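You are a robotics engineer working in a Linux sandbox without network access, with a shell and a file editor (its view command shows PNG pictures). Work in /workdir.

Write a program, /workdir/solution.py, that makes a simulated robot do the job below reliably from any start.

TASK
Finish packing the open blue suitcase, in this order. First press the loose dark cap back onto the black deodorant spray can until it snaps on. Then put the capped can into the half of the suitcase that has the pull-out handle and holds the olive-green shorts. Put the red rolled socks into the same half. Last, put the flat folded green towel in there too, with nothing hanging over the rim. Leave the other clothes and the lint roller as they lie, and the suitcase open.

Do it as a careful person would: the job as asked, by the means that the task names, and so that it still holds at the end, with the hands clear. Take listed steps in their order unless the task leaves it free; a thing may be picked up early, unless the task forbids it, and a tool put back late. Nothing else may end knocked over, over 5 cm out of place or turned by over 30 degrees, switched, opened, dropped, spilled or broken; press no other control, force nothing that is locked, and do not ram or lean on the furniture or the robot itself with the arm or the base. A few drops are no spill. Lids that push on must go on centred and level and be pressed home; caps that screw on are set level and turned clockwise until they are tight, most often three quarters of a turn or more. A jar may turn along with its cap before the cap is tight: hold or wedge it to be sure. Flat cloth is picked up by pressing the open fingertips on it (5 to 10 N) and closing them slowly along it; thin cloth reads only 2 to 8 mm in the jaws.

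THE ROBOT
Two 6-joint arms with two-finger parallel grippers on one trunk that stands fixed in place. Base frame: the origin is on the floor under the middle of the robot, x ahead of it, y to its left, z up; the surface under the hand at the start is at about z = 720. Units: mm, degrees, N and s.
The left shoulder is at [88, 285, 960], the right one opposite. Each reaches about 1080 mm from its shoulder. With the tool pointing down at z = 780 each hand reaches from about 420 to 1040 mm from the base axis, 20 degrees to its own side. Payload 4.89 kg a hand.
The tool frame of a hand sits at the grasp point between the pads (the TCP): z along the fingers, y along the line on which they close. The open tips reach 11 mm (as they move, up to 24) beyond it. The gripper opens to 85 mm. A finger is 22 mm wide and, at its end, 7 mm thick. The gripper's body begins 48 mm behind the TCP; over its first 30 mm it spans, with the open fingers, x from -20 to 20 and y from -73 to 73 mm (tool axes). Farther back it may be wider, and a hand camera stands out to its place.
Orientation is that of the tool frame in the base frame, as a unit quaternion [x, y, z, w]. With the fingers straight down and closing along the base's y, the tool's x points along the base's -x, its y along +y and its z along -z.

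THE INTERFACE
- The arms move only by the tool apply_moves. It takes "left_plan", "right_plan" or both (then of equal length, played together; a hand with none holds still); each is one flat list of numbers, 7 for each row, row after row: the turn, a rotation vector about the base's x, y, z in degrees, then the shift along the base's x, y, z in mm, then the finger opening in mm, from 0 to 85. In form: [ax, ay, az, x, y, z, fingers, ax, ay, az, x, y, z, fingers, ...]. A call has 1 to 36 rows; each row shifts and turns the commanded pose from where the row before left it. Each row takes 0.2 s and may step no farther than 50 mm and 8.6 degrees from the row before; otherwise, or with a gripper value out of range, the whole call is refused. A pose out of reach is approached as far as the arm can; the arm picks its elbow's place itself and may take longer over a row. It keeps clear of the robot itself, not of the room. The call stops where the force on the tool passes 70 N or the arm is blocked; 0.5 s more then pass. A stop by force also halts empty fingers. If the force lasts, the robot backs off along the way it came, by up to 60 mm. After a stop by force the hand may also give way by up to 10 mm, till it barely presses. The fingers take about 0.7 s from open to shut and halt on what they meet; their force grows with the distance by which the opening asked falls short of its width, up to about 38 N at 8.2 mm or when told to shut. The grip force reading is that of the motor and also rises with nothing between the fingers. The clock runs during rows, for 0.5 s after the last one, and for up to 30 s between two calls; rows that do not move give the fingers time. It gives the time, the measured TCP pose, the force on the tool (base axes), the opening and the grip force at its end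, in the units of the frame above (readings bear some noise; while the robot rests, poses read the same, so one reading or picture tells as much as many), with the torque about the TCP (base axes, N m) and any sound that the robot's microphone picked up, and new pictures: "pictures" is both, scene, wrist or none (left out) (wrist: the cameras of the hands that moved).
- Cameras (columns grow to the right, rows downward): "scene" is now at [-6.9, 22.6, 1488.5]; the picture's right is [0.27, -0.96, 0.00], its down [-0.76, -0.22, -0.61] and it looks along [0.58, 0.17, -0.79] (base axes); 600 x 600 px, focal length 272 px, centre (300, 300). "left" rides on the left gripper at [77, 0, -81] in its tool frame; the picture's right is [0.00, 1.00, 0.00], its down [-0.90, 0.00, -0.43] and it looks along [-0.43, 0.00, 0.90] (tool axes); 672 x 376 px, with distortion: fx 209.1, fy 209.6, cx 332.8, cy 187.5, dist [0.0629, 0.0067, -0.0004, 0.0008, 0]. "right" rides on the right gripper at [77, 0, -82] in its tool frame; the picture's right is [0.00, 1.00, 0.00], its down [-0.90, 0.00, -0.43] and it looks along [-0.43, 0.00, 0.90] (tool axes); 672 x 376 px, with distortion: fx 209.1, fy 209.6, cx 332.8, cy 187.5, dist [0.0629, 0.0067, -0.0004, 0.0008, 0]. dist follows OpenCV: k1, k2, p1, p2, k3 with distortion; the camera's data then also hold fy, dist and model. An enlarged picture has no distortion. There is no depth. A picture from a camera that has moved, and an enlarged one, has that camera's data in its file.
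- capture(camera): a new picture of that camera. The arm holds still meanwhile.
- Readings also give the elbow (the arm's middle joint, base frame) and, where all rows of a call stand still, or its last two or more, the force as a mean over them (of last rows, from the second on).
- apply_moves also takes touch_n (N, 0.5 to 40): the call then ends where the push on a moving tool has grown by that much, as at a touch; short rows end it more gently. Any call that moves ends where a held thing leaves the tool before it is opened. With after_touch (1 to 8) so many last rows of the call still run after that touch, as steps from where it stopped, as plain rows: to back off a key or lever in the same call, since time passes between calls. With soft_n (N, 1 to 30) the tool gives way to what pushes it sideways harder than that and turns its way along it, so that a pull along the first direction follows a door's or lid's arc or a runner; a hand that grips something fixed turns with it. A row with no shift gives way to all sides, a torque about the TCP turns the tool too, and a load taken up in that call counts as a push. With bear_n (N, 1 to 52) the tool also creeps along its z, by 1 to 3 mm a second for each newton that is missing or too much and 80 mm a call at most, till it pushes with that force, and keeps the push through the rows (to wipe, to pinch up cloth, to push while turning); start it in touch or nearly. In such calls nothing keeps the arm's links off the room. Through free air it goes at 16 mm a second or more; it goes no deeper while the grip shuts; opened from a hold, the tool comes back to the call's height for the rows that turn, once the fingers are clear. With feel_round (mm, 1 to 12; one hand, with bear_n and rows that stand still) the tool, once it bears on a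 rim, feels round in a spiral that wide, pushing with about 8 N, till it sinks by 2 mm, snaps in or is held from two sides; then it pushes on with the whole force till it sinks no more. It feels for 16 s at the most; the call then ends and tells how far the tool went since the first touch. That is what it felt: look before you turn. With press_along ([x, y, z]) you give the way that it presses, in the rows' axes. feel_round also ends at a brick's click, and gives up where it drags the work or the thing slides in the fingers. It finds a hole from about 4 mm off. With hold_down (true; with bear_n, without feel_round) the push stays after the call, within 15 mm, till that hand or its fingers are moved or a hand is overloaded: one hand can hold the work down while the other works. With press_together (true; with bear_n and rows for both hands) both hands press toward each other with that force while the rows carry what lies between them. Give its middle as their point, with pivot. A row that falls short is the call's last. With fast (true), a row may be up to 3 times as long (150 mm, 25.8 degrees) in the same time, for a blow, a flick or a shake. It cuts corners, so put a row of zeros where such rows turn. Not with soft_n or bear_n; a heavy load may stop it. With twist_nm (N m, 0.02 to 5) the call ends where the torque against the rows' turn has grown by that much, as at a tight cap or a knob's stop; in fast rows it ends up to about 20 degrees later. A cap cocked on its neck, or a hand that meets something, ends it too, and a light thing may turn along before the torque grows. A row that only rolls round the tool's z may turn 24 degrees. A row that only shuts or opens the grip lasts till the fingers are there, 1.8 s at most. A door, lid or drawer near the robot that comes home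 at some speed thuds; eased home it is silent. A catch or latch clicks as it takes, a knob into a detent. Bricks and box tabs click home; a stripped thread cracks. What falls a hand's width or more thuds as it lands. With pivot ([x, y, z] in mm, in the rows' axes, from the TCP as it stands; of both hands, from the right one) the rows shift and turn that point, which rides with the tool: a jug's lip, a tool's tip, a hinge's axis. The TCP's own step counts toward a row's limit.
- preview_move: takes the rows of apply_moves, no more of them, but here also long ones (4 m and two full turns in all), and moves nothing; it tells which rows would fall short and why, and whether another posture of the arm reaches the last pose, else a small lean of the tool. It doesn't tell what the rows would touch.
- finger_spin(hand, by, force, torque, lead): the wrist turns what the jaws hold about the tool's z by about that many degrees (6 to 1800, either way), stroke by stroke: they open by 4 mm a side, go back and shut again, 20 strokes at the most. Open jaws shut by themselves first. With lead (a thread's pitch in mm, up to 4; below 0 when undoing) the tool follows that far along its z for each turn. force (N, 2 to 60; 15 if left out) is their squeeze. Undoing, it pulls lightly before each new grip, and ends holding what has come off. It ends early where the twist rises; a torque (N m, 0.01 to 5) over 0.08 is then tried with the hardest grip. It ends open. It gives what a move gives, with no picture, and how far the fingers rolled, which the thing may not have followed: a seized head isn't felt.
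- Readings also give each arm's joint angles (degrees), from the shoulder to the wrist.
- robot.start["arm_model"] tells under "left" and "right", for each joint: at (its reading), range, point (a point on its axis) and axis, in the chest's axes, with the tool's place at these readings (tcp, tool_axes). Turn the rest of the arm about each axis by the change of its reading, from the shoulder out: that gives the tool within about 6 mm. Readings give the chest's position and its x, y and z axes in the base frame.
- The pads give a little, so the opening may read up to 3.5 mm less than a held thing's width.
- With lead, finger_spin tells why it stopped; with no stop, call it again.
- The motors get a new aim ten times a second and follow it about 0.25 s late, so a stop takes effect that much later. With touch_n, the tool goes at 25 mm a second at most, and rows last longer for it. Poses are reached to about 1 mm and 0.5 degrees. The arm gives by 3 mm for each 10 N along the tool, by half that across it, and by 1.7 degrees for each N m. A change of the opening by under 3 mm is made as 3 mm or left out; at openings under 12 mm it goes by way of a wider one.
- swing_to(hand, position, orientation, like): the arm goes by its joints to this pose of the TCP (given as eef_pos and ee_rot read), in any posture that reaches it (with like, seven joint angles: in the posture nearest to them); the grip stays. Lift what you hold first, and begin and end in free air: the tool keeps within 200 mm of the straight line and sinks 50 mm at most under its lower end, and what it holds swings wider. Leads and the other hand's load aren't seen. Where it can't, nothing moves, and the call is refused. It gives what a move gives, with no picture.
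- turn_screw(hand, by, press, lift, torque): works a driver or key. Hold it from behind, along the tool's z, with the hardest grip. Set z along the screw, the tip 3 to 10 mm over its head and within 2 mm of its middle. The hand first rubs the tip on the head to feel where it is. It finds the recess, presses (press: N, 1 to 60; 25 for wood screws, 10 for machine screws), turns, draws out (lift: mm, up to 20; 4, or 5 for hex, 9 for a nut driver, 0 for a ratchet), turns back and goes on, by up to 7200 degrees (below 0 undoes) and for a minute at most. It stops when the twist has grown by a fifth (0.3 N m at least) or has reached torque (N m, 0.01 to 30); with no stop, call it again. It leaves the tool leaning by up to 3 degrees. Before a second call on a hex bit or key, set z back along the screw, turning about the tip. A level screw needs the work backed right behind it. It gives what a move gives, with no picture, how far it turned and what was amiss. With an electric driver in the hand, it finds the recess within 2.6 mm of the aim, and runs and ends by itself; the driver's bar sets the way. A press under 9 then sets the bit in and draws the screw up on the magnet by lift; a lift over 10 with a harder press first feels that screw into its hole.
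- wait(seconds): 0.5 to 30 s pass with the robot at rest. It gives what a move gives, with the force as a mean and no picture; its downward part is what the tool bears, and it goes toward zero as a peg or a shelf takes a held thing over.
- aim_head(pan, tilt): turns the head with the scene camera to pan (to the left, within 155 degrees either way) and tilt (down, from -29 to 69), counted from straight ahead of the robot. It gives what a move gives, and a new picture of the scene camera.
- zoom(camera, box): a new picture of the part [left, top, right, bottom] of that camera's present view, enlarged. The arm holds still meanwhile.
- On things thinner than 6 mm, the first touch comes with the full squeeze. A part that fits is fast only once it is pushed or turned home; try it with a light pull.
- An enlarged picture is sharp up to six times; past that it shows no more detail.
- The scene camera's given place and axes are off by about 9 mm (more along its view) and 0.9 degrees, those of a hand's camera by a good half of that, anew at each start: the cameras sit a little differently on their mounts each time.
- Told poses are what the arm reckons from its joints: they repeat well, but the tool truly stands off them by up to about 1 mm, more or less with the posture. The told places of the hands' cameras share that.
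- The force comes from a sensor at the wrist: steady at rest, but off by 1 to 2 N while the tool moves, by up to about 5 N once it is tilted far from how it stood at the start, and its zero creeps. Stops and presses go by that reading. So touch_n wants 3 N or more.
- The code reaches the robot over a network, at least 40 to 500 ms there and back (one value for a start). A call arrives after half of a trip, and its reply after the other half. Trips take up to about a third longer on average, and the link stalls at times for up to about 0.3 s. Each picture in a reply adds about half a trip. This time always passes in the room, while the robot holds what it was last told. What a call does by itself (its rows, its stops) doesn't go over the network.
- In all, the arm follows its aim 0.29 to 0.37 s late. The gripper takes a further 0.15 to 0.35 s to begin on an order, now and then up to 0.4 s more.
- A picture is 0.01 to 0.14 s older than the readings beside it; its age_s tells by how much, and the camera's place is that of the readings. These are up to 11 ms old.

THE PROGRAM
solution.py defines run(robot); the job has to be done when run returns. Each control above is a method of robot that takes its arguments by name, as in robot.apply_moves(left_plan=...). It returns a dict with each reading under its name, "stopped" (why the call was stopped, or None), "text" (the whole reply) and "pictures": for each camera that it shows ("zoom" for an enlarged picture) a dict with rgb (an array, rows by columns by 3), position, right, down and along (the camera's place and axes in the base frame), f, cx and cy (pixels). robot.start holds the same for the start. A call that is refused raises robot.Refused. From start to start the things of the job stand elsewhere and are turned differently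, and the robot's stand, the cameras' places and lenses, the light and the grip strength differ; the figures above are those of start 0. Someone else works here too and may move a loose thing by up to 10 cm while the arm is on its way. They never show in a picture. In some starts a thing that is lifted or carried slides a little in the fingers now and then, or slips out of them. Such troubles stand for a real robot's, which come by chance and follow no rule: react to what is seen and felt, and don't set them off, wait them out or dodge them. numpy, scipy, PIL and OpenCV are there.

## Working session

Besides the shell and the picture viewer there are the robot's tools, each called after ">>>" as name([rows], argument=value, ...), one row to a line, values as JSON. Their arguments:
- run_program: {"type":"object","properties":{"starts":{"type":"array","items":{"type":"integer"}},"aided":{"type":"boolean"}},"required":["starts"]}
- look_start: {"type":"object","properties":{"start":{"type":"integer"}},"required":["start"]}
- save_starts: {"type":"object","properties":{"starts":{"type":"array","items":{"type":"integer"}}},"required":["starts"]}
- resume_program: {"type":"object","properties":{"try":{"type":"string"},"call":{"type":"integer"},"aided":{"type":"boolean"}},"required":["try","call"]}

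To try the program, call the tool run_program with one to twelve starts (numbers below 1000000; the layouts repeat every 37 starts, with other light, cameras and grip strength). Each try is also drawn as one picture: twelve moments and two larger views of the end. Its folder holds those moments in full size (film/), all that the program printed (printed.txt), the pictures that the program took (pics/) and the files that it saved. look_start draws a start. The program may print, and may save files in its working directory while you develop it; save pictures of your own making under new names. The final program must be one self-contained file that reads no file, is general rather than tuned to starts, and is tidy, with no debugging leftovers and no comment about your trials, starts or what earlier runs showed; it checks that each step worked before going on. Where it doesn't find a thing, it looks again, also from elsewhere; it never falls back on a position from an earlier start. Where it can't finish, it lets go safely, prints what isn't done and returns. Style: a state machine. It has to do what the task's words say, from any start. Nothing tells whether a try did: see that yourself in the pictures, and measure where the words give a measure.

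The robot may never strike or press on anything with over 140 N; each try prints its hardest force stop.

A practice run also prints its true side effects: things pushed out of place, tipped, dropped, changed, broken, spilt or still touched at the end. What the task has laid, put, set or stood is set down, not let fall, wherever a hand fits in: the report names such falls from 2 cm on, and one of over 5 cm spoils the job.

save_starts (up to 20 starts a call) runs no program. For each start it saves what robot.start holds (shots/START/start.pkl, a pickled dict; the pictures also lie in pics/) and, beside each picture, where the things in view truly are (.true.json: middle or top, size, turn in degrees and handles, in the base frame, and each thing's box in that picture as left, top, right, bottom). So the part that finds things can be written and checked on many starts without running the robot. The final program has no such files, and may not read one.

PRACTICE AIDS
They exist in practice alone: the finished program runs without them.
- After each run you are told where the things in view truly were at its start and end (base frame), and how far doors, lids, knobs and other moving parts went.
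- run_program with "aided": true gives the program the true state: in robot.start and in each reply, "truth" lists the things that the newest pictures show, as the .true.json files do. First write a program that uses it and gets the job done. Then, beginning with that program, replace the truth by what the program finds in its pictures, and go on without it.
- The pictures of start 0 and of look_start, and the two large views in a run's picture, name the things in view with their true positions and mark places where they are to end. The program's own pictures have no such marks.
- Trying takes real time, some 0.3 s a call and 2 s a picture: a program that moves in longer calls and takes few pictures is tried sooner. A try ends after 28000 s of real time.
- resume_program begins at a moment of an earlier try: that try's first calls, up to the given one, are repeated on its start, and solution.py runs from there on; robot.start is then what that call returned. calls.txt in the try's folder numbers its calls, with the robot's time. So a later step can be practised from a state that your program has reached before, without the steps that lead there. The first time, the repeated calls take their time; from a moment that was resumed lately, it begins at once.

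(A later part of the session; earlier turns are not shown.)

>>> run_program(starts=[6,13,36,3], aided=true)

```text
start 6: the program ran to its end; ended at 54 s after 29 calls; force stops 0; side effects: none; picture: runs/014_start6/film.png
truly, at the start (base frame, mm): deodorant can middle [343.0, 183.0, 797.0], turned -74.0 degrees; suitcase middle [612.0, -84.0, 780.0], turned -90.0 degrees; clean rolled socks middle [800.0, 170.0, 748.0]; folded towel middle [452.0, 700.0, 725.0], its own corners [[557.0, 852.0, 723.0], [549.0, 849.0, 729.0], [550.0, 551.0, 728.0], [553.0, 553.0, 723.0]], 53% lying open; olive shorts middle [431.0, -56.0, 770.0], its own corners (two of the hem, then the upper outer ends) [[358.0, 61.0, 792.0], [358.0, -157.0, 756.0], [516.0, -134.0, 747.0], [473.0, 76.0, 747.0]], the middle of its top edge [474.0, -55.0, 747.0], 27% lying open; lint roller middle [555.0, 258.0, 745.0], turned -86.0 degrees; dirt-bike t-shirt middle [639.0, 377.0, 726.0], its own corners (two of the hem, then the upper outer ends) [[329.0, 322.0, 731.0], [328.0, 319.0, 727.0], [828.0, 345.0, 725.0], [808.0, 472.0, 732.0]], the middle of its top edge [908.0, 424.0, 722.0], 51% lying open; suitcase pull handle middle [507.0, -98.0, 734.0], slid to 0.0 (shut 0.0, open 400.0); grey lint roller roll middle [632.0, 263.0, 748.0], turned to -0.7 degrees (shut 0.0, open 360.0); baggage label middle [628.0, 118.0, 816.0], its own corners [[597.0, 117.0, 794.0], [668.0, 119.0, 798.0], [637.0, 118.0, 829.0], [614.0, 117.0, 835.0]], 24% lying open; third lock dial middle [457.0, 102.0, 782.0], turned to 252.0 degrees (shut 0.0, open 324.0); second lock dial middle [442.0, 102.0, 782.0], turned to 72.0 degrees (shut 0.0, open 324.0); first lock dial middle [428.0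, 102.0, 782.0], turned to 144.0 degrees (shut 0.0, open 324.0); lid middle [450.0, 160.0, 741.0], turned -90.0 degrees
truly, at the end (base frame, mm): deodorant can middle [343.0, 183.0, 797.0], turned -74.0 degrees; suitcase middle [612.0, -84.0, 780.0], turned -90.0 degrees; clean rolled socks middle [800.0, 170.0, 748.0]; folded towel middle [452.0, 700.0, 725.0], its own corners [[557.0, 852.0, 723.0], [549.0, 849.0, 729.0], [550.0, 551.0, 728.0], [553.0, 553.0, 723.0]], 53% lying open; lock-side suitcase hook middle [455.0, -710.0, 815.0], turned to 90.0 degrees (shut 0.0, open 90.0); suitcase lid middle [612.0, -503.0, 750.0], turned to 180.0 degrees (shut 0.0, open 180.0)
truly, parts that move: suitcase pull handle slides from 0 (shut) to 400 (open) mm: 0 at the start, 0 to 0 on the way, 0 at the end; grey lint roller roll turns from 0 (shut) to 360 (open) degrees: -0.7 at the start, -0.7 to -0.7 on the way, -0.7 at the end; third lock dial turns from 0 (shut) to 324 (open) degrees: 252 at the start, 252 to 252 on the way, 252 at the end; second lock dial turns from 0 (shut) to 324 (open) degrees: 72 at the start, 72 to 72 on the way, 72 at the end; first lock dial turns from 0 (shut) to 324 (open) degrees: 144 at the start, 144 to 144 on the way, 144 at the end; suitcase lid turns from 0 (shut) to 180 (open) degrees: 180 at the start, 180 to 180 on the way, 180 at the end; pull handle release button slides from 0 (shut) to 4 (open) mm: -0 at the start, -0 to -0 on the way, -0 at the end; back left wheel turns from 0 (shut) to 360 (open) degrees: -0 at the start, -0 to -0 on the way, -0 at the end
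calib 165 [-3.0100e+00 -2.5200e+00 -4.3500e+00 -1.7000e-01 -2.1000e-01  1.4000e-01
  3.4485e+02  1.8187e+02] [-0.   0.   0.1  0.2  0.  -0.2 -0.1 -0.  -0.1 -0. ]
0.7828523487091943 [ 1.85100541 -1.13462898  0.        ]
[(0.81, [1.0, -1.2, 0.0]), (0.32, [-97.6, 22.0, 0.0])]
[(0.73, [0.9, 0.7, 0.0]), (0.27, [-95.6, -35.0, 0.0])]

start 13: the program ran to its end; ended at 50 s after 30 calls; force stops 0; side effects: none; picture: runs/014_start13/film.png
truly, at the start (base frame, mm): deodorant can middle [229.0, 136.0, 797.0], turned 115.0 degrees; suitcase middle [511.0, -134.0, 780.0], turned -90.0 degrees; clean rolled socks middle [700.0, 120.0, 748.0]; folded towel middle [352.0, 650.0, 725.0], its own corners [[457.0, 801.0, 723.0], [449.0, 799.0, 729.0], [450.0, 501.0, 728.0], [453.0, 503.0, 723.0]], 53% lying open; baggage label middle [528.0, 67.0, 816.0], its own corners [[497.0, 66.0, 794.0], [568.0, 69.0, 798.0], [537.0, 67.0, 829.0], [514.0, 67.0, 835.0]], 24% lying open; suitcase pull handle middle [407.0, -148.0, 734.0], slid to 0.0 (shut 0.0, open 400.0); olive shorts middle [331.0, -106.0, 770.0], its own corners (two of the hem, then the upper outer ends) [[258.0, 11.0, 792.0], [258.0, -207.0, 756.0], [416.0, -184.0, 747.0], [373.0, 26.0, 747.0]], the middle of its top edge [374.0, -105.0, 747.0], 27% lying open; dirt-bike t-shirt middle [539.0, 327.0, 726.0], its own corners (two of the hem, then the upper outer ends) [[229.0, 272.0, 731.0], [228.0, 269.0, 727.0], [728.0, 295.0, 725.0], [708.0, 422.0, 732.0]], the middle of its top edge [808.0, 373.0, 722.0], 51% lying open; flower-print t-shirt middle [716.0, 660.0, 739.0], its own corners (two of the hem, then the upper outer ends) [[741.0, 697.0, 727.0], [588.0, 736.0, 761.0], [625.0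, 617.0, 742.0], [873.0, 687.0, 732.0]], the middle of its top edge [860.0, 597.0, 722.0], 22% lying open; grey lint roller roll middle [532.0, 213.0, 748.0], turned to -0.7 degrees (shut 0.0, open 360.0); trousers middle [718.0, 760.0, 769.0], its own corners (two of the hem, then the upper outer ends) [[580.0, 622.0, 786.0], [757.0, 588.0, 801.0], [800.0, 796.0, 740.0], [599.0, 892.0, 735.0]], the middle of its top edge [750.0, 834.0, 769.0], 21% lying open; lint roller middle [455.0, 208.0, 745.0], turned -86.0 degrees; back left castor middle [802.0, 11.0, 754.0], turned to 2.2 degrees (shut 0.0, open 360.0); back left wheel middle [822.0, 1.0, 754.0], turned to -0.0 degrees (shut 0.0, open 360.0)
truly, at the end (base frame, mm): deodorant can middle [229.0, 136.0, 797.0], turned 115.0 degrees; suitcase middle [511.0, -134.0, 780.0], turned -90.0 degrees; clean rolled socks middle [700.0, 120.0, 748.0]; folded towel middle [352.0, 650.0, 725.0], its own corners [[457.0, 801.0, 723.0], [449.0, 799.0, 729.0], [450.0, 501.0, 728.0], [453.0, 503.0, 723.0]], 53% lying open; lock-side suitcase hook middle [355.0, -760.0, 815.0], turned to 90.0 degrees (shut 0.0, open 90.0); suitcase lid middle [512.0, -553.0, 750.0], turned to 180.0 degrees (shut 0.0, open 180.0); wheel-side suitcase hook middle [710.0, -760.0, 815.0], turned to 90.0 degrees (shut 0.0, open 90.0)
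truly, parts that move: suitcase pull handle slides from 0 (shut) to 400 (open) mm: 0 at the start, 0 to 0 on the way, 0 at the end; grey lint roller roll turns from 0 (shut) to 360 (open) degrees: -0.7 at the start, -0.7 to -0.7 on the way, -0.7 at the end; back left castor turns from 0 (shut) to 360 (open) degrees: 2.2 at the start, 2.2 to 2.2 on the way, 2.2 at the end; back left wheel turns from 0 (shut) to 360 (open) degrees: -0 at the start, -0 to -0 on the way, -0 at the end; suitcase lid turns from 0 (shut) to 180 (open) degrees: 180 at the start, 180 to 180 on the way, 180 at the end; pull handle release button slides from 0 (shut) to 4 (open) mm: -0 at the start, -0 to -0 on the way, -0 at the end; first lock dial turns from 0 (shut) to 324 (open) degrees: 144 at the start, 144 to 144 on the way, 144 at the end; third lock dial turns from 0 (shut) to 324 (open) degrees: 252 at the start, 252 to 252 on the way, 252 at the end
calib 90 [ 2.3000e+00 -3.4300e+00 -1.0810e+01  3.5000e-01  8.0000e-02  3.1000e-01
  2.2798e+02  1.3380e+02] [ 0.4 -0.1 -0.   0.1 -0.3 -0.1 -0.  -0.2  0.   0.3]
0.7923311594022788 [-1.02248191 -2.19665554  0.        ]
[(0.61, [-1.2, -2.9, 0.0]), (0.32, [-18.6, 10.4, 0.0])]
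[(0.66, [-1.3, -0.7, 0.0]), (0.31, [-61.4, 47.0, 0.0])]

start 36: the program ran to its end; ended at 57 s after 29 calls; force stops 0; side effects: none; picture: runs/014_start36/film.png
truly, at the start (base frame, mm): deodorant can middle [244.0, 122.0, 797.0], turned -85.0 degrees; suitcase middle [511.0, -134.0, 780.0], turned -90.0 degrees; clean rolled socks middle [700.0, 120.0, 748.0]; folded towel middle [352.0, 650.0, 725.0], its own corners [[457.0, 801.0, 723.0], [449.0, 799.0, 729.0], [450.0, 501.0, 728.0], [453.0, 503.0, 723.0]], 53% lying open; baggage label middle [528.0, 67.0, 816.0], its own corners [[497.0, 66.0, 794.0], [568.0, 69.0, 798.0], [537.0, 67.0, 829.0], [514.0, 67.0, 835.0]], 24% lying open; suitcase pull handle middle [407.0, -148.0, 734.0], slid to 0.0 (shut 0.0, open 400.0); dirt-bike t-shirt middle [539.0, 327.0, 726.0], its own corners (two of the hem, then the upper outer ends) [[229.0, 272.0, 731.0], [228.0, 269.0, 727.0], [728.0, 295.0, 725.0], [708.0, 422.0, 732.0]], the middle of its top edge [808.0, 373.0, 722.0], 51% lying open; olive shorts middle [331.0, -106.0, 770.0], its own corners (two of the hem, then the upper outer ends) [[258.0, 11.0, 792.0], [258.0, -207.0, 756.0], [416.0, -184.0, 747.0], [373.0, 26.0, 747.0]], the middle of its top edge [374.0, -105.0, 747.0], 27% lying open; grey lint roller roll middle [532.0, 213.0, 748.0], turned to -0.7 degrees (shut 0.0, open 360.0); lint roller middle [455.0, 208.0, 745.0], turned -86.0 degrees; back left castor middle [802.0, 11.0, 754.0], turned to 2.2 degrees (shut 0.0, open 360.0); back left wheel middle [822.0, 1.0, 754.0], turned to -0.0 degrees (shut 0.0, open 360.0)
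truly, at the end (base frame, mm): deodorant can middle [244.0, 122.0, 797.0], turned -85.0 degrees; suitcase middle [511.0, -134.0, 780.0], turned -90.0 degrees; clean rolled socks middle [700.0, 120.0, 748.0]; folded towel middle [352.0, 650.0, 725.0], its own corners [[457.0, 801.0, 723.0], [449.0, 799.0, 729.0], [450.0, 501.0, 728.0], [453.0, 503.0, 723.0]], 53% lying open; lock-side suitcase hook middle [355.0, -760.0, 815.0], turned to 90.0 degrees (shut 0.0, open 90.0); suitcase lid middle [512.0, -553.0, 750.0], turned to 180.0 degrees (shut 0.0, open 180.0); wheel-side suitcase hook middle [710.0, -760.0, 815.0], turned to 90.0 degrees (shut 0.0, open 90.0)
truly, parts that move: suitcase pull handle slides from 0 (shut) to 400 (open) mm: 0 at the start, 0 to 0 on the way, 0 at the end; grey lint roller roll turns from 0 (shut) to 360 (open) degrees: -0.7 at the start, -0.7 to -0.7 on the way, -0.7 at the end; back left castor turns from 0 (shut) to 360 (open) degrees: 2.2 at the start, 2.2 to 2.2 on the way, 2.2 at the end; back left wheel turns from 0 (shut) to 360 (open) degrees: -0 at the start, -0 to -0 on the way, -0 at the end; suitcase lid turns from 0 (shut) to 180 (open) degrees: 180 at the start, 180 to 180 on the way, 180 at the end; pull handle release button slides from 0 (shut) to 4 (open) mm: -0 at the start, -0 to -0 on the way, -0 at the end; first lock dial turns from 0 (shut) to 324 (open) degrees: 144 at the start, 144 to 144 on the way, 144 at the end; second lock dial turns from 0 (shut) to 324 (open) degrees: 72 at the start, 72 to 72 on the way, 72 at the end
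calib 90 [-2.3700e+00 -1.4300e+00 -1.1380e+01  5.0000e-01 -3.9000e-01  1.1000e-01
  2.4463e+02  1.1963e+02] [ 0.5  0.1  0.6 -0.3 -0.8 -0.2 -0.2 -0.  -0.1  0.4]
0.8091966568805596 [ 0.63032041 -2.36578808  0.        ]
[(0.73, [1.0, -1.4, 0.0]), (0.35, [-97.1, 11.2, 0.0])]
[(0.68, [0.0, -0.7, 0.0]), (0.38, [-106.5, 8.7, 0.0])]

start 3: the program ran to its end; ended at 48 s after 29 calls; force stops 0; side effects: none; picture: runs/014_start3/film.png
truly, at the start (base frame, mm): deodorant can middle [296.0, 78.0, 797.0], turned 7.0 degrees; suitcase middle [561.0, -184.0, 780.0], turned -90.0 degrees; clean rolled socks middle [750.0, 70.0, 748.0]; folded towel middle [402.0, 600.0, 725.0], its own corners [[507.0, 751.0, 723.0], [499.0, 749.0, 729.0], [500.0, 451.0, 728.0], [503.0, 453.0, 723.0]], 53% lying open; dirt-bike t-shirt middle [589.0, 277.0, 726.0], its own corners (two of the hem, then the upper outer ends) [[279.0, 222.0, 731.0], [278.0, 219.0, 727.0], [778.0, 245.0, 725.0], [758.0, 372.0, 732.0]], the middle of its top edge [858.0, 323.0, 722.0], 51% lying open; grey lint roller roll middle [582.0, 163.0, 748.0], turned to -0.7 degrees (shut 0.0, open 360.0); lint roller middle [505.0, 158.0, 745.0], turned -86.0 degrees; olive shorts middle [381.0, -156.0, 770.0], its own corners (two of the hem, then the upper outer ends) [[308.0, -39.0, 792.0], [308.0, -257.0, 756.0], [466.0, -234.0, 747.0], [423.0, -24.0, 747.0]], the middle of its top edge [424.0, -155.0, 747.0], 27% lying open; baggage label middle [578.0, 17.0, 816.0], its own corners [[547.0, 16.0, 794.0], [618.0, 19.0, 798.0], [587.0, 17.0, 829.0], [564.0, 17.0, 835.0]], 24% lying open; suitcase pull handle middle [457.0, -198.0, 734.0], slid to 0.0 (shut 0.0, open 400.0)
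truly, at the end (base frame, mm): deodorant can middle [296.0, 78.0, 797.0], turned 7.0 degrees; suitcase middle [561.0, -184.0, 780.0], turned -90.0 degrees; clean rolled socks middle [750.0, 70.0, 748.0]; folded towel middle [402.0, 600.0, 725.0], its own corners [[507.0, 751.0, 723.0], [499.0, 749.0, 729.0], [500.0, 451.0, 728.0], [503.0, 453.0, 723.0]], 53% lying open; lock-side suitcase hook middle [405.0, -810.0, 815.0], turned to 90.0 degrees (shut 0.0, open 90.0); suitcase lid middle [562.0, -603.0, 750.0], turned to 180.0 degrees (shut 0.0, open 180.0)
truly, parts that move: grey lint roller roll turns from 0 (shut) to 360 (open) degrees: -0.7 at the start, -0.7 to -0.7 on the way, -0.7 at the end; suitcase pull handle slides from 0 (shut) to 400 (open) mm: 0 at the start, 0 to 0 on the way, 0 at the end; suitcase lid turns from 0 (shut) to 180 (open) degrees: 180 at the start, 180 to 180 on the way, 180 at the end; pull handle release button slides from 0 (shut) to 4 (open) mm: -0 at the start, -0 to -0 on the way, -0 at the end; first lock dial turns from 0 (shut) to 324 (open) degrees: 144 at the start, 144 to 144 on the way, 144 at the end; second lock dial turns from 0 (shut) to 324 (open) degrees: 72 at the start, 72 to 72 on the way, 72 at the end; third lock dial turns from 0 (shut) to 324 (open) degrees: 252 at the start, 252 to 252 on the way, 252 at the end; back left castor turns from 0 (shut) to 360 (open) degrees: 2.2 at the start, 2.2 to 2.2 on the way, 2.2 at the end
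calib 105 [ 5.1000e-01 -1.1000e-01 -2.3000e-01  1.9000e-01  1.0000e-02 -6.0000e-02
  2.9682e+02  7.9040e+01] [ 0.1 -0.1 -0.1 -0.  -0.   0.1 -0.  -0.1  0.1  0.1]
0.7408042229095105 [0.82466701 1.04473075 0.        ]
[(0.72, [0.4, 0.3, 0.0]), (0.31, [-94.7, 15.4, 0.0])]
[(0.72, [0.4, 2.7, 0.0]), (0.45, [-101.0, 19.7, 0.0])]
```

```bash
cd /workdir; ls; wc -l src/*.py dev/*.py
```

```text
dev
pics
runs
shots
solution.py
src
start0
tmp
tools_a.py
tools_b.py
   78 src/a_head.py
  183 src/b_arm.py
   58 src/c_room.py
  154 src/d_picture.py
   85 src/e_eyes.py
   21 dev/data.py
   22 dev/e1.py
   22 dev/e2.py
   13 dev/e3.py
   33 dev/e4.py
   15 dev/e5.py
   34 dev/e6.py
   11 dev/env.py
   34 dev/eyes_truth.py
  241 dev/job0.py
   31 dev/job1.py
   86 dev/lib0.py
   12 dev/log.py
   30 dev/logwrap.py
   16 dev/mont.py
   27 dev/pic.py
   20 dev/t_kin.py
 1226 total
```

```bash
cd /workdir; cat src/a_head.py src/b_arm.py src/c_room.py
```

```text
"""Cap the deodorant can, then pack the can, the socks and the towel into the suitcase.

Lengths are in mm, angles in degrees, forces in N; places are in the robot's base frame.
"""
import math
from dataclasses import dataclass, field

import cv2
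import numpy as np
from scipy import ndimage, optimize
from scipy.spatial.transform import Rotation

# Sizes of the things of the job.
TABLE_Z = 720.0
RADIUS = 24.0                   # of the can and of its cap
CAP_HEIGHT = 43.0
BODY_HEIGHT = 124.0             # the cap's seat on the can
COLLAR_HEIGHT = 141.0           # the metal ring round the nozzle
COLLAR_RADIUS = 16.0
BARE_HEIGHT = 154.0
CAPPED_HEIGHT = BODY_HEIGHT + CAP_HEIGHT
SOCKS_RADIUS = 28.0
SOCKS_LENGTH = 76.0
TOWEL_SIZE = (300.0, 210.0)
TOWEL_THICKNESS = 9.0
HALF_SIZE = np.array([540.0, 394.0])    # one half of the suitcase, over its rim
CORNER_RADIUS = 60.0
WALL = 14.0
RIM_Z = TABLE_Z + 120.0
LINING_Z = TABLE_Z + 26.0

# The robot's build.
SHOULDER_Z = 960.0
UPPER_ARM, FOREARM = 425.0, 392.0
WRIST_SIDE, WRIST_AHEAD, WRIST_TO_TCP = 134.0, 100.0, 242.0
OPEN = 85.0

UP = np.array([0.0, 0.0, 1.0])


# ---------------------------------------------------------------- geometry

def unit(v):
    return np.asarray(v, float) / np.linalg.norm(v)


def heading(degrees):
    """Level unit vector with this azimuth."""
    return np.array([math.cos(math.radians(degrees)), math.sin(math.radians(degrees)), 0.0])


def azimuth(v):
    return math.degrees(math.atan2(v[1], v[0]))


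def at_height(p, z):
    return np.array([p[0], p[1], z], float)


def apart(p, q):
    """Level distance between two places."""
    return math.hypot(p[0] - q[0], p[1] - q[1])


def turned(axis, degrees):
    return Rotation.from_rotvec(unit(axis) * degrees, degrees=True).as_matrix()


def tool_axes(camera_side, tilt=0.0):
    """Tool pointing down with its camera toward this azimuth, its tip then swung that way by tilt."""
    x = heading(camera_side)
    y = np.cross(-UP, x)
    return turned(y, tilt) @ np.column_stack([x, y, -UP])


def tip_reach(opening):
    """How far the fingertips stand beyond the TCP."""
    return 24.0 - 13.0 * (opening / OPEN) ** 2


# ---------------------------------------------------------------- the arms

class Slipped(Exception):
    """What a hand held has left its fingers."""


class Failed(Exception):
    """A step did not work out; the message says why."""


class Arm:
    """One arm: its reach, its motions and its latest readings."""

    def __init__(self, link, name):
        self.link, self.name = link, name
        self.side = 1.0 if name == "left" else -1.0
        self.base = np.array([60.0, 420.0 * self.side, SHOULDER_Z])
        self.opening = OPEN
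        self.holding = None
        self.camera_shift = np.zeros(3)
        self.rest = (np.array([430.0, 640.0 * self.side, 1100.0]), tool_axes(180.0))

    def reading(self, key):
        return self.link.readings[f"{self.name}_{key}"]

    @property
    def place(self):
        return np.array(self.reading("eef_pos"), float)

    @property
    def axes(self):
        return Rotation.from_quat(self.reading("ee_rot")).as_matrix()

    @property
    def width(self):
        return float(self.reading("gripper_width"))

    def _wrist(self, place, pointing):
        """The wrist's centre, the arm plane's outward and sideways directions, and the wrist's axis."""
        centre = place - WRIST_TO_TCP * pointing
        distance = max(apart(centre, self.base), WRIST_SIDE)
        outward = heading(azimuth(centre - self.base) + self.side * math.degrees(math.asin(WRIST_SIDE / distance)))
        sideways = np.cross(UP, outward)
        return centre, outward, sideways, np.cross(pointing, sideways)

    def _roll(self, place, axes):
        """The last joint's angle at a pose."""
        zero = -unit(self._wrist(place, axes[:, 2])[3])
        return math.degrees(math.atan2(np.cross(zero, axes[:, 0]) @ axes[:, 2], zero @ axes[:, 0]))

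    def ease(self, place, axes):
        """How far a pose lies inside the arm's reach, roughly in mm; below 0 it lies outside."""
        centre, outward, _, axis = self._wrist(place, axes[:, 2])
        arm = centre - WRIST_AHEAD * unit(axis) - self.base
        stretch = math.hypot(arm @ outward, arm[2])
        return min(UPPER_ARM + FOREARM - 3.0 - stretch, stretch - 150.0, apart(centre, self.base) - 215.0,
                   3.0 * (170.0 - abs(self._roll(place, axes))), 200.0 * (np.linalg.norm(axis) - 0.35))

    def shape(self, place, axes, opening):
        """Balls (centres, radii) that cover the hand, its camera and the wrist at a pose."""
        half, tip = opening / 2.0, tip_reach(opening)
        finger = [(x, half + 4.0, tip - z, 5.0) for x in (-6.0, 6.0) for z in (5.0, 17.0, 29.0)]
        finger += [(0.0, half + 11.0, tip - 42.0, 14.0), (0.0, 0.75 * half + 22.0, tip - 62.0, 20.0),
                   (0.0, 0.25 * half + 42.0, -76.0, 20.0), (0.0, 20.0, -70.0, 20.0)]
        balls = np.array([(x, s * y, z, r) for x, y, z, r in finger for s in (-1.0, 1.0)]
                         + [(0.0, 0.0, -112.0, 42.0), (0.0, 0.0, -160.0, 46.0), (0.0, 0.0, -WRIST_TO_TCP, 62.0),
                            (82.0, 0.0, -93.0, 26.0), (55.0, 0.0, -110.0, 14.0)])
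        centre, _, sideways, axis = self._wrist(place, axes[:, 2])
        inner = centre - WRIST_AHEAD * unit(axis)
        joints = [inner, inner + self.side * 127.0 * sideways]
        return np.vstack([place + balls[:, :3] @ axes.T, joints]), np.append(balls[:, 3], [62.0, 62.0])

    def _between(self, start, end, share):
        """The pose part way between two others, the last joint turning within its range."""
        (p0, a0), (p1, a1) = start, end
        place, pointing = p0 + share * (p1 - p0), unit(a0[:, 2] + share * (a1[:, 2] - a0[:, 2]))
        roll = (1.0 - share) * self._roll(p0, a0) + share * self._roll(p1, a1)
        x = turned(pointing, roll) @ -unit(self._wrist(place, pointing)[3])
        return place, np.column_stack([x, np.cross(pointing, x), pointing])

    def _leg(self, start, end, step):
        """Rows from one pose to another."""
        turn = Rotation.from_matrix(end[1] @ start[1].T).as_rotvec(degrees=True)
        if np.linalg.norm(turn) < 30.0 and abs(self._roll(*start) - self._roll(*end)) < 180.0:
            count = max(1, math.ceil(np.linalg.norm(end[0] - start[0]) / step), math.ceil(np.linalg.norm(turn) / 7.0))
            return [[*(turn / count), *((end[0] - start[0]) / count), self.opening]] * count
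        count = max(4, math.ceil(np.linalg.norm(end[0] - start[0]) / step))
        while True:
            poses = [self._between(start, end, share) for share in np.linspace(0.0, 1.0, count + 1)]
            rows = [[*Rotation.from_matrix(b[1] @ a[1].T).as_rotvec(degrees=True), *(b[0] - a[0]), self.opening]
                    for a, b in zip(poses, poses[1:])]
            if max(np.linalg.norm(row[:3]) for row in rows) <= 8.0:
                return rows
            count += 2

    def _play(self, rows, **options):
        """Runs rows, in as many calls as they need, and tells why they stopped early, if they did."""
        for first in range(0, len(rows), 36):
            plan = [float(v) for row in rows[first:first + 36] for v in row]
            stopped = self.link.call("apply_moves", **{f"{self.name}_plan": plan}, **options)["stopped"]
            if self.holding and ("left the tool" in (stopped or "") or self.width < self.holding[1]):
                name, self.holding = self.holding[0], None
                raise Slipped(f"the {name} slipped out of the fingers")
            if stopped:
                return stopped
        return None

    def _rows(self, poses, step):
        rows, last = [], (self.place, self.axes)
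        for place, axes in poses:
            pose = (np.array(place, float), last[1] if axes is None else axes)
            rows += self._leg(last, pose, step)
            last = pose
        return rows

    def follow(self, poses, step=45.0):
        """Goes through poses (place, axes or None) in free air."""
        stopped = self._play(self._rows(poses, step))
        if stopped and np.linalg.norm(self.place - poses[-1][0]) > 10.0:
            raise Failed(f"the {self.name} arm was stopped on its way ({stopped})")

    def go(self, place, axes=None, step=45.0):
        self.follow([(place, axes)], step)

    def settle(self, place, axes):
        """Goes to a pose and takes up what is left of the way."""
        self.go(place, axes, 25.0)
        if np.linalg.norm(self.place - place) > 1.2:
            self.go(place, axes, 25.0)

    def feel_to(self, place, force, step=5.0):
        """Moves slowly toward a place; tells whether it touched something first."""
        return self._play(self._rows([(place, None)], step), touch_n=force) is not None

    def bear(self, force, rows, openings=()):
        """Pushes along the tool with this force, standing still or while the fingers shut."""
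        plan = [[0.0] * 6 + [self.opening]] * rows + [[0.0] * 6 + [width] for width in openings]
        self.opening = plan[-1][-1]
        self._play(plan, bear_n=force)

    def fingers(self, opening):
        """Opens or shuts the fingers and waits till they rest."""
        self.opening = float(opening)
        self._play([[0.0] * 6 + [self.opening]])
        if abs(self.width - opening) > 2.0 and self.reading("grasp_force") < 15.0:
            self.link.call("wait", seconds=0.8)

    def let_go(self, opening):
        self.holding = None
        self.fingers(opening)

    def travel(self, place, axes, height=None, step=45.0):
        """Goes to a pose by a way that keeps at least this high, above all that stands on the table."""
        height = TABLE_Z + 235.0 if height is None else height
        start, poses = self.place, []
        if apart(start, place) > 25.0 or Rotation.from_matrix(axes @ self.axes.T).magnitude() > 0.2:
            if start[2] < height - 5.0:
                poses.append((at_height(start, height), None))
            if place[2] < height - 5.0:
                poses.append((at_height(place, height), axes))
        self.follow(poses + [(place, axes)], step)

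    def park(self):
        self.opening = OPEN if self.place[2] > RIM_Z + 60.0 else self.opening
        if np.linalg.norm(self.place - self.rest[0]) > 5.0:
            self.travel(*self.rest)


class Link:
    """Passes calls on to the robot and keeps its latest readings and what it has heard."""

    def __init__(self, robot):
        self.robot = robot
        self.readings = dict(robot.start)
        self.heard = []

    def call(self, control, **arguments):
        reply = getattr(self.robot, control)(**arguments)
        self.readings.update(reply)
        self.heard += [line for line in reply["text"].splitlines() if line.startswith("heard")]
        return reply


# ---------------------------------------------------------------- the room

@dataclass
class Half:
    """One half of the open suitcase."""
    centre: np.ndarray
    yaw: float                  # of its long side, pointing away from the robot
    hinge: float = -1.0         # the side on which the other half lies: +1 left, -1 right

    def point(self, along, across, z=RIM_Z):
        return at_height(self.centre + along * heading(self.yaw) + across * heading(self.yaw + 90.0), z)

    def local(self, points):
        offset = np.asarray(points, float)[..., :2] - self.centre[:2]
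        return offset @ np.column_stack([heading(self.yaw)[:2], heading(self.yaw + 90.0)[:2]])

    def outside(self, points):
        """Level distance of points from the rim's outer edge, below 0 within it."""
        q = np.abs(self.local(points)) - (HALF_SIZE / 2.0 - CORNER_RADIUS)
        return np.linalg.norm(np.maximum(q, 0.0), axis=-1) + np.minimum(q.max(axis=-1), 0.0) - CORNER_RADIUS

    def other(self):
        return Half(self.point(0.0, self.hinge * (HALF_SIZE[1] + 12.0)), self.yaw, -self.hinge)

    def holds(self, point):
        return self.outside(point) < -WALL


def prism_distance(level, above):
    """Distance from an upright solid, given the level distance from its side and the height over its top."""
    return np.where(level > 0.0, np.hypot(level, np.maximum(above, 0.0)), np.maximum(level, above))


def clearance(balls, half, posts=()):
    """The least gap between balls and the suitcase's walls or upright posts (place, radius, top)."""
    centres, radii = balls
    gaps = [np.where(radii > 15.0, centres[:, 2] - TABLE_Z - 30.0, np.inf)]
    for part in (half, half.other()):
        gaps.append(prism_distance(np.abs(part.outside(centres) + WALL / 2.0) - WALL / 2.0, centres[:, 2] - RIM_Z))
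    along, across = half.local(centres).T
    grip = np.maximum(np.abs(along) - 105.0, np.abs(across + half.hinge * (HALF_SIZE[1] / 2.0 + 12.0)) - 16.0)
    gaps.append(prism_distance(grip, centres[:, 2] - RIM_Z))
    for place, radius, top in posts:
        gaps.append(prism_distance(np.linalg.norm(centres[:, :2] - place[:2], axis=1) - radius, centres[:, 2] - top))
    return float((np.min(gaps, axis=0) - radii).min())


@dataclass
class Thing:
    """Where a loose thing lies."""
    centre: np.ndarray
    axis: np.ndarray            # toward the head of the can or the cap; the long way of a cloth

    @property
    def upright(self):
        return self.axis[2] > 0.9
```

```bash
cd /workdir; cat src/d_picture.py src/e_eyes.py
```

```text
# ---------------------------------------------------------------- pictures

class Picture:
    """An undistorted picture together with the pose of its camera."""

    def __init__(self, data, error=np.zeros(6)):
        self.rgb = np.asarray(data["rgb"], np.float32)
        self.told = np.array(data["position"], float), np.array([data["right"], data["down"], data["along"]], float)
        self.focal = float(data["f"])
        self.middle = np.array([data["cx"], data["cy"]], float) - 0.5
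        self._edges = {}
        self.correct(error)

    def correct(self, error):
        """Sets the camera's pose off the told one by a shift and a turn about its own axes."""
        position, frame = self.told
        self.position = position + error[:3] @ frame
        self.frame = Rotation.from_rotvec(error[3:], degrees=True).as_matrix().T @ frame

    def pixels(self, points):
        seen = (points - self.position) @ self.frame.T
        return self.middle + self.focal * seen[..., :2] / np.maximum(seen[..., 2:], 1.0)

    def scale(self, point):
        """Pixels for each mm at a place."""
        return self.focal / max((point - self.position) @ self.frame[2], 50.0)

    def shows(self, points):
        pixels = self.pixels(points)
        return np.all((pixels >= 0.0) & (pixels <= np.array(self.rgb.shape[1::-1]) - 1.0), axis=-1)

    @staticmethod
    def sample(image, pixels):
        """The image's values at any array of pixels; zero beyond its border."""
        flat = pixels.reshape(-1, 2).astype(np.float32)
        grid = np.pad(flat, ((0, -len(flat) % 1024), (0, 0))).reshape(-1, 1024, 2)
        values = cv2.remap(image, grid, None, cv2.INTER_LINEAR)
        return values.reshape(-1, *image.shape[2:])[:len(flat)].reshape(*pixels.shape[:-1], *image.shape[2:])

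    def colours(self, points):
        """Smoothed colours at places."""
        return self.sample(cv2.GaussianBlur(self.rgb, (0, 0), 1.2), self.pixels(points))

    def edges(self, blur, crisp):
        """Edge directions as doubled-angle vectors: up to 1 long on any clear edge, or (crisp) growing with contrast."""
        key = (round(max(blur, 0.8), 1), crisp)
        if key not in self._edges:
            smooth = cv2.GaussianBlur(np.sqrt(self.rgb + 6.0), (0, 0), key[0])
            du, dv = (cv2.Sobel(smooth, cv2.CV_32F, *order) for order in ((1, 0), (0, 1)))
            uu, vv, uv = (du * du).sum(axis=2), (dv * dv).sum(axis=2), (du * dv).sum(axis=2)
            power = uu + vv + 6.0 * np.percentile(uu + vv, 35) + (0.6 / key[0]) ** 2
            self._edges[key] = np.dstack([uu - vv, 2.0 * uv]) / (power ** (0.7 if crisp else 1.0))[..., None]
        return self._edges[key]

    def agreement(self, outline, blur, crisp=False):
        """How well outlines (points, their directions, their weights) lie on the picture's edges."""
        points, directions, weights = outline
        pixels = self.pixels(points)
        run = self.pixels(points + directions) - pixels
        du, dv = run[..., 0], run[..., 1]
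        edge = self.sample(self.edges(blur, crisp), pixels)
        along = (edge[..., 0] * (dv * dv - du * du) - edge[..., 1] * 2.0 * du * dv) / (du * du + dv * dv + 1e-9)
        return (along * weights).sum(axis=-1) / weights.sum(axis=-1)


def grid(centre, reach, step):
    """Places on a level square grid round a centre."""
    steps = np.arange(-math.ceil(reach / step), math.ceil(reach / step) + 1) * step
    return centre + np.stack(np.broadcast_arrays(steps[:, None], steps[None, :], 0.0), axis=-1)


@dataclass(frozen=True)
class Shape:
    """A turned solid: corners (height, radius) of its profile from foot to head, and how much each ring counts."""
    profile: tuple
    ring_weights: tuple
    side_weight: float

    @property
    def length(self):
        return self.profile[-1][0]

    def outline(self, centres, axis, eye, count=24):
        """The edges that an eye sees of the solid at each of these centres."""
        centres = np.asarray(centres, float)[..., None, :]
        corners = np.array([(0.0, 0.0), *self.profile, (self.length, 0.0)]) - (self.length / 2.0, 0.0)
        faces = np.diff(corners, axis=0)
        first = unit(np.cross(axis, (0.6, 0.48, 0.64)))
        angles = np.linspace(0.0, 2.0 * math.pi, count, endpoint=False)[:, None]
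        spokes = np.cos(angles) * first + np.sin(angles) * np.cross(axis, first)
        parts = []
        for (height, radius), before, after, weight in zip(corners[1:], faces, faces[1:], self.ring_weights):
            if weight:
                points = centres + height * axis + radius * spokes
                facing = [((eye - points) * (rise * spokes - widening * axis)).sum(axis=-1) > 0.0
                          for rise, widening in (before, after)]
                parts.append((points, np.cross(axis, spokes), weight * (facing[0] | facing[1])))
        toward = eye - centres - ((eye - centres) @ axis)[..., None] * axis
        distance = np.maximum(np.linalg.norm(toward, axis=-1, keepdims=True), 1e-3)
        near = np.minimum(RADIUS / distance, 1.0)
        heights = np.linspace(0.06, 0.94, count // 2)[:, None] * faces[1][0] + corners[1][0]
        for side in (-1.0, 1.0):
            spoke = (near * toward + side * np.sqrt(1.0 - near ** 2) * np.cross(axis, toward)) / distance
            slant = np.clip(2.0 * (distance - RADIUS) / np.linalg.norm(eye - centres, axis=-1, keepdims=True), 0.0, 1.0)
            parts.append((centres + heights * axis + RADIUS * spoke, axis, self.side_weight * slant[..., 0]))
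        return (np.concatenate([points for points, _, _ in parts], axis=-2),
                np.concatenate([np.broadcast_to(way, points.shape[-2:]) for points, way, _ in parts]),
                np.concatenate([np.broadcast_to(weight, points.shape[:-1]) for points, _, weight in parts], axis=-1))


BARE_CAN = Shape(((0.0, RADIUS), (BODY_HEIGHT, RADIUS), (137.0, COLLAR_RADIUS), (COLLAR_HEIGHT, COLLAR_RADIUS),
                  (COLLAR_HEIGHT, 13.0), (COLLAR_HEIGHT, 8.0), (BARE_HEIGHT, 8.0)), (0.7, 0.7, 0, 1, 0.7, 0, 1), 1.5)
CAN_TOP = Shape(BARE_CAN.profile, (0, 0, 0, 1, 0.7, 0, 1), 0.0)
CAPPED_CAN = Shape(((0.0, RADIUS), (BODY_HEIGHT - 1.0, RADIUS), (CAPPED_HEIGHT - 2.0, RADIUS - 0.5)), (0.8, 0.5, 1), 1.5)
CAP = Shape(((0.0, RADIUS), (CAP_HEIGHT - 2.0, RADIUS - 0.5)), (0.6, 1), 0.4)


def peaks(scores, count, spacing):
    """Indices of the highest local maxima."""
    tops = np.argwhere(scores == ndimage.maximum_filter(scores, size=spacing))
    return [tuple(top) for top in tops[np.argsort(-scores[tuple(tops.T)])[:count]]]


def polish(picture, shape, thing, reach=4.0):
    """Moves a guess, and turns it if it lies, till the outline sits best; gives (score, thing)."""
    centre, axis, scale = thing.centre, thing.axis, picture.scale(thing.centre)
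    for step in (reach / 3.0, reach / 9.0, reach / 27.0):
        axes = [axis] if abs(axis[2]) > 0.9 else [turned(UP, turn * step) @ axis for turn in (-4, -2, 0, 2, 4)]
        places = grid(centre, 3.0 * step, step).reshape(-1, 3)
        blur = scale * max(0.6 * step, 0.5)
        scores = np.array([picture.agreement(shape.outline(places, way, picture.position, 48), blur, True) for way in axes])
        way, place = np.unravel_index(scores.argmax(), scores.shape)
        centre, axis = places[place], axes[way]
    score = picture.agreement(shape.outline(centre, axis, picture.position, 48), 0.8 * scale)
    return float(score), Thing(centre, axis)


def matches(picture, shape, centre, reach, axes=(UP,), count=6):
    """The best matches (score, thing) of a shape whose middle is level with centre and within reach of it."""
    step = 3.0 if len(axes) == 1 else 5.0
    places = grid(centre, reach, step)
    inside = picture.shows(places) & (np.linalg.norm(places - centre, axis=-1) <= reach + step)
    if not inside.any():
        return []
    scores = np.full((len(axes), *inside.shape), -1.0)
    for layer, axis in zip(scores, axes):
        layer[inside] = np.concatenate([
            picture.agreement(shape.outline(part, axis, picture.position, 16), 0.5 * step * picture.scale(centre))
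            for part in np.array_split(places[inside], 1 + inside.sum() // 4000)])
    found = [polish(picture, shape, Thing(places[row, column], axes[way]), 1.3 * step)
             for way, row, column in peaks(scores, count, (3, 7, 7))]
    return sorted(found, key=lambda match: -match[0])


# ---------------------------------------------------------------- the cameras

class Camera:
    """A camera that takes enlarged pictures of places, corrected for how it truly sits."""

    def __init__(self, link, name):
        self.link, self.name = link, name
        self.plain = Picture(link.readings["pictures"][name])
        self.error = np.zeros(6)

    def _zoom(self, place, reach):
        size = np.array(self.plain.rgb.shape[1::-1])
        half = max(self.plain.scale(place) * reach, size[1] / 12.0)
        middle = np.clip(self.plain.pixels(place), 10.0, size - 10.0)
        box = np.concatenate([np.maximum(middle - half, 0), np.minimum(middle + half, size)])
        reply = self.link.call("zoom", camera=self.name, box=[int(round(v)) for v in box])
        return Picture(reply["pictures"]["zoom"], self.error)


class HeadCamera(Camera):
    def picture(self, place, reach):
        """A picture of all within reach of a place; the head turns to it if need be."""
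        if not self.plain.shows(grid(place, reach, reach)).all():
            way = place - self.plain.position
            tilt = math.degrees(math.atan2(-way[2], math.hypot(way[0], way[1])))
            if way @ self.plain.frame[2] < 0.98 * np.linalg.norm(way):
                reply = self.link.call("aim_head", pan=azimuth(way), tilt=min(tilt, 68.0))
                self.plain = Picture(reply["pictures"]["scene"])
        return self._zoom(place, reach)

    def learn(self, seen, true):
        """Shifts the camera's pose so that what was seen at one place would be seen at its true one."""
        self.error[:3] += self.plain.frame @ at_height(true - seen, 0.0)


class HandCamera(Camera):
    def __init__(self, link, arm):
        super().__init__(link, arm.name)
        self.arm = arm
        self.mount = (self.plain.position - arm.place) @ arm.axes, self.plain.frame @ arm.axes
        self.calibrated = False

    def picture(self, place, reach):
        self.plain.position = self.arm.place + self.arm.axes @ self.mount[0]
        self.plain.frame = self.mount[1] @ self.arm.axes.T
        return self._zoom(place, reach)

    def pose_over(self, place, height, side, back=0.0, aside=0.0):
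        """The tool's pose that puts the camera so high over a place, and so far back and aside from it."""
        axes = tool_axes(side)
        return place + height * UP + axes @ (np.array([back, aside, 0.0]) - self.mount[0]), axes

    def calibrate(self, can):
        """Finds how the camera truly sits from five looks at the bare can's top; gives the can's place."""
        def poses(side):
            top = at_height(can.centre, TABLE_Z + COLLAR_HEIGHT)
            return [self.pose_over(top, height, side + turn, back, aside) for height, turn, back, aside in (
                (230, -90, 0, 0), (165, 0, 120, 0), (165, 0, 40, 100), (165, 0, 40, -100), (160, 90, 0, 0))]

        side = max(range(0, 360, 15), key=lambda side: min(self.arm.ease(*pose) for pose in poses(side)))
        looks = []
        for index in range(5):
            self.arm.travel(*poses(side)[index], height=TABLE_Z + 205.0)
            picture = self.picture(at_height(can.centre, TABLE_Z + COLLAR_HEIGHT), 55.0 if looks else 90.0)
            score, seen = max(matches(picture, CAN_TOP, can.centre, 30.0 if looks else 70.0), key=lambda m: m[0])
            if score < 0.45:
                raise Failed("the can's top was not seen where the can had stood")
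            can = can if looks else seen
            looks.append((picture, picture.pixels(at_height(seen.centre, TABLE_Z + COLLAR_HEIGHT))))

        def misfit(guess):
            top, misses = at_height(guess[6:], TABLE_Z + COLLAR_HEIGHT), []
            for picture, pixel in looks:
                picture.correct(guess[:6])
                misses.append((picture.pixels(top) - pixel) / picture.scale(top))
            return np.concatenate([*misses, 0.4 * guess[:6] / (4.0, 4.0, 4.0, 0.5, 0.5, 0.5)])

        fit = optimize.least_squares(misfit, np.concatenate([np.zeros(6), can.centre[:2]]))
        print('calib', side, fit.x.round(2), fit.fun[:10].round(1))
        if np.abs(fit.fun[:10]).max() > 2.0:
            raise Failed("the looks at the can's top do not agree")
        self.error, self.calibrated = fit.x[:6], True
        return Thing(at_height(fit.x[6:], can.centre[2]), UP)
```

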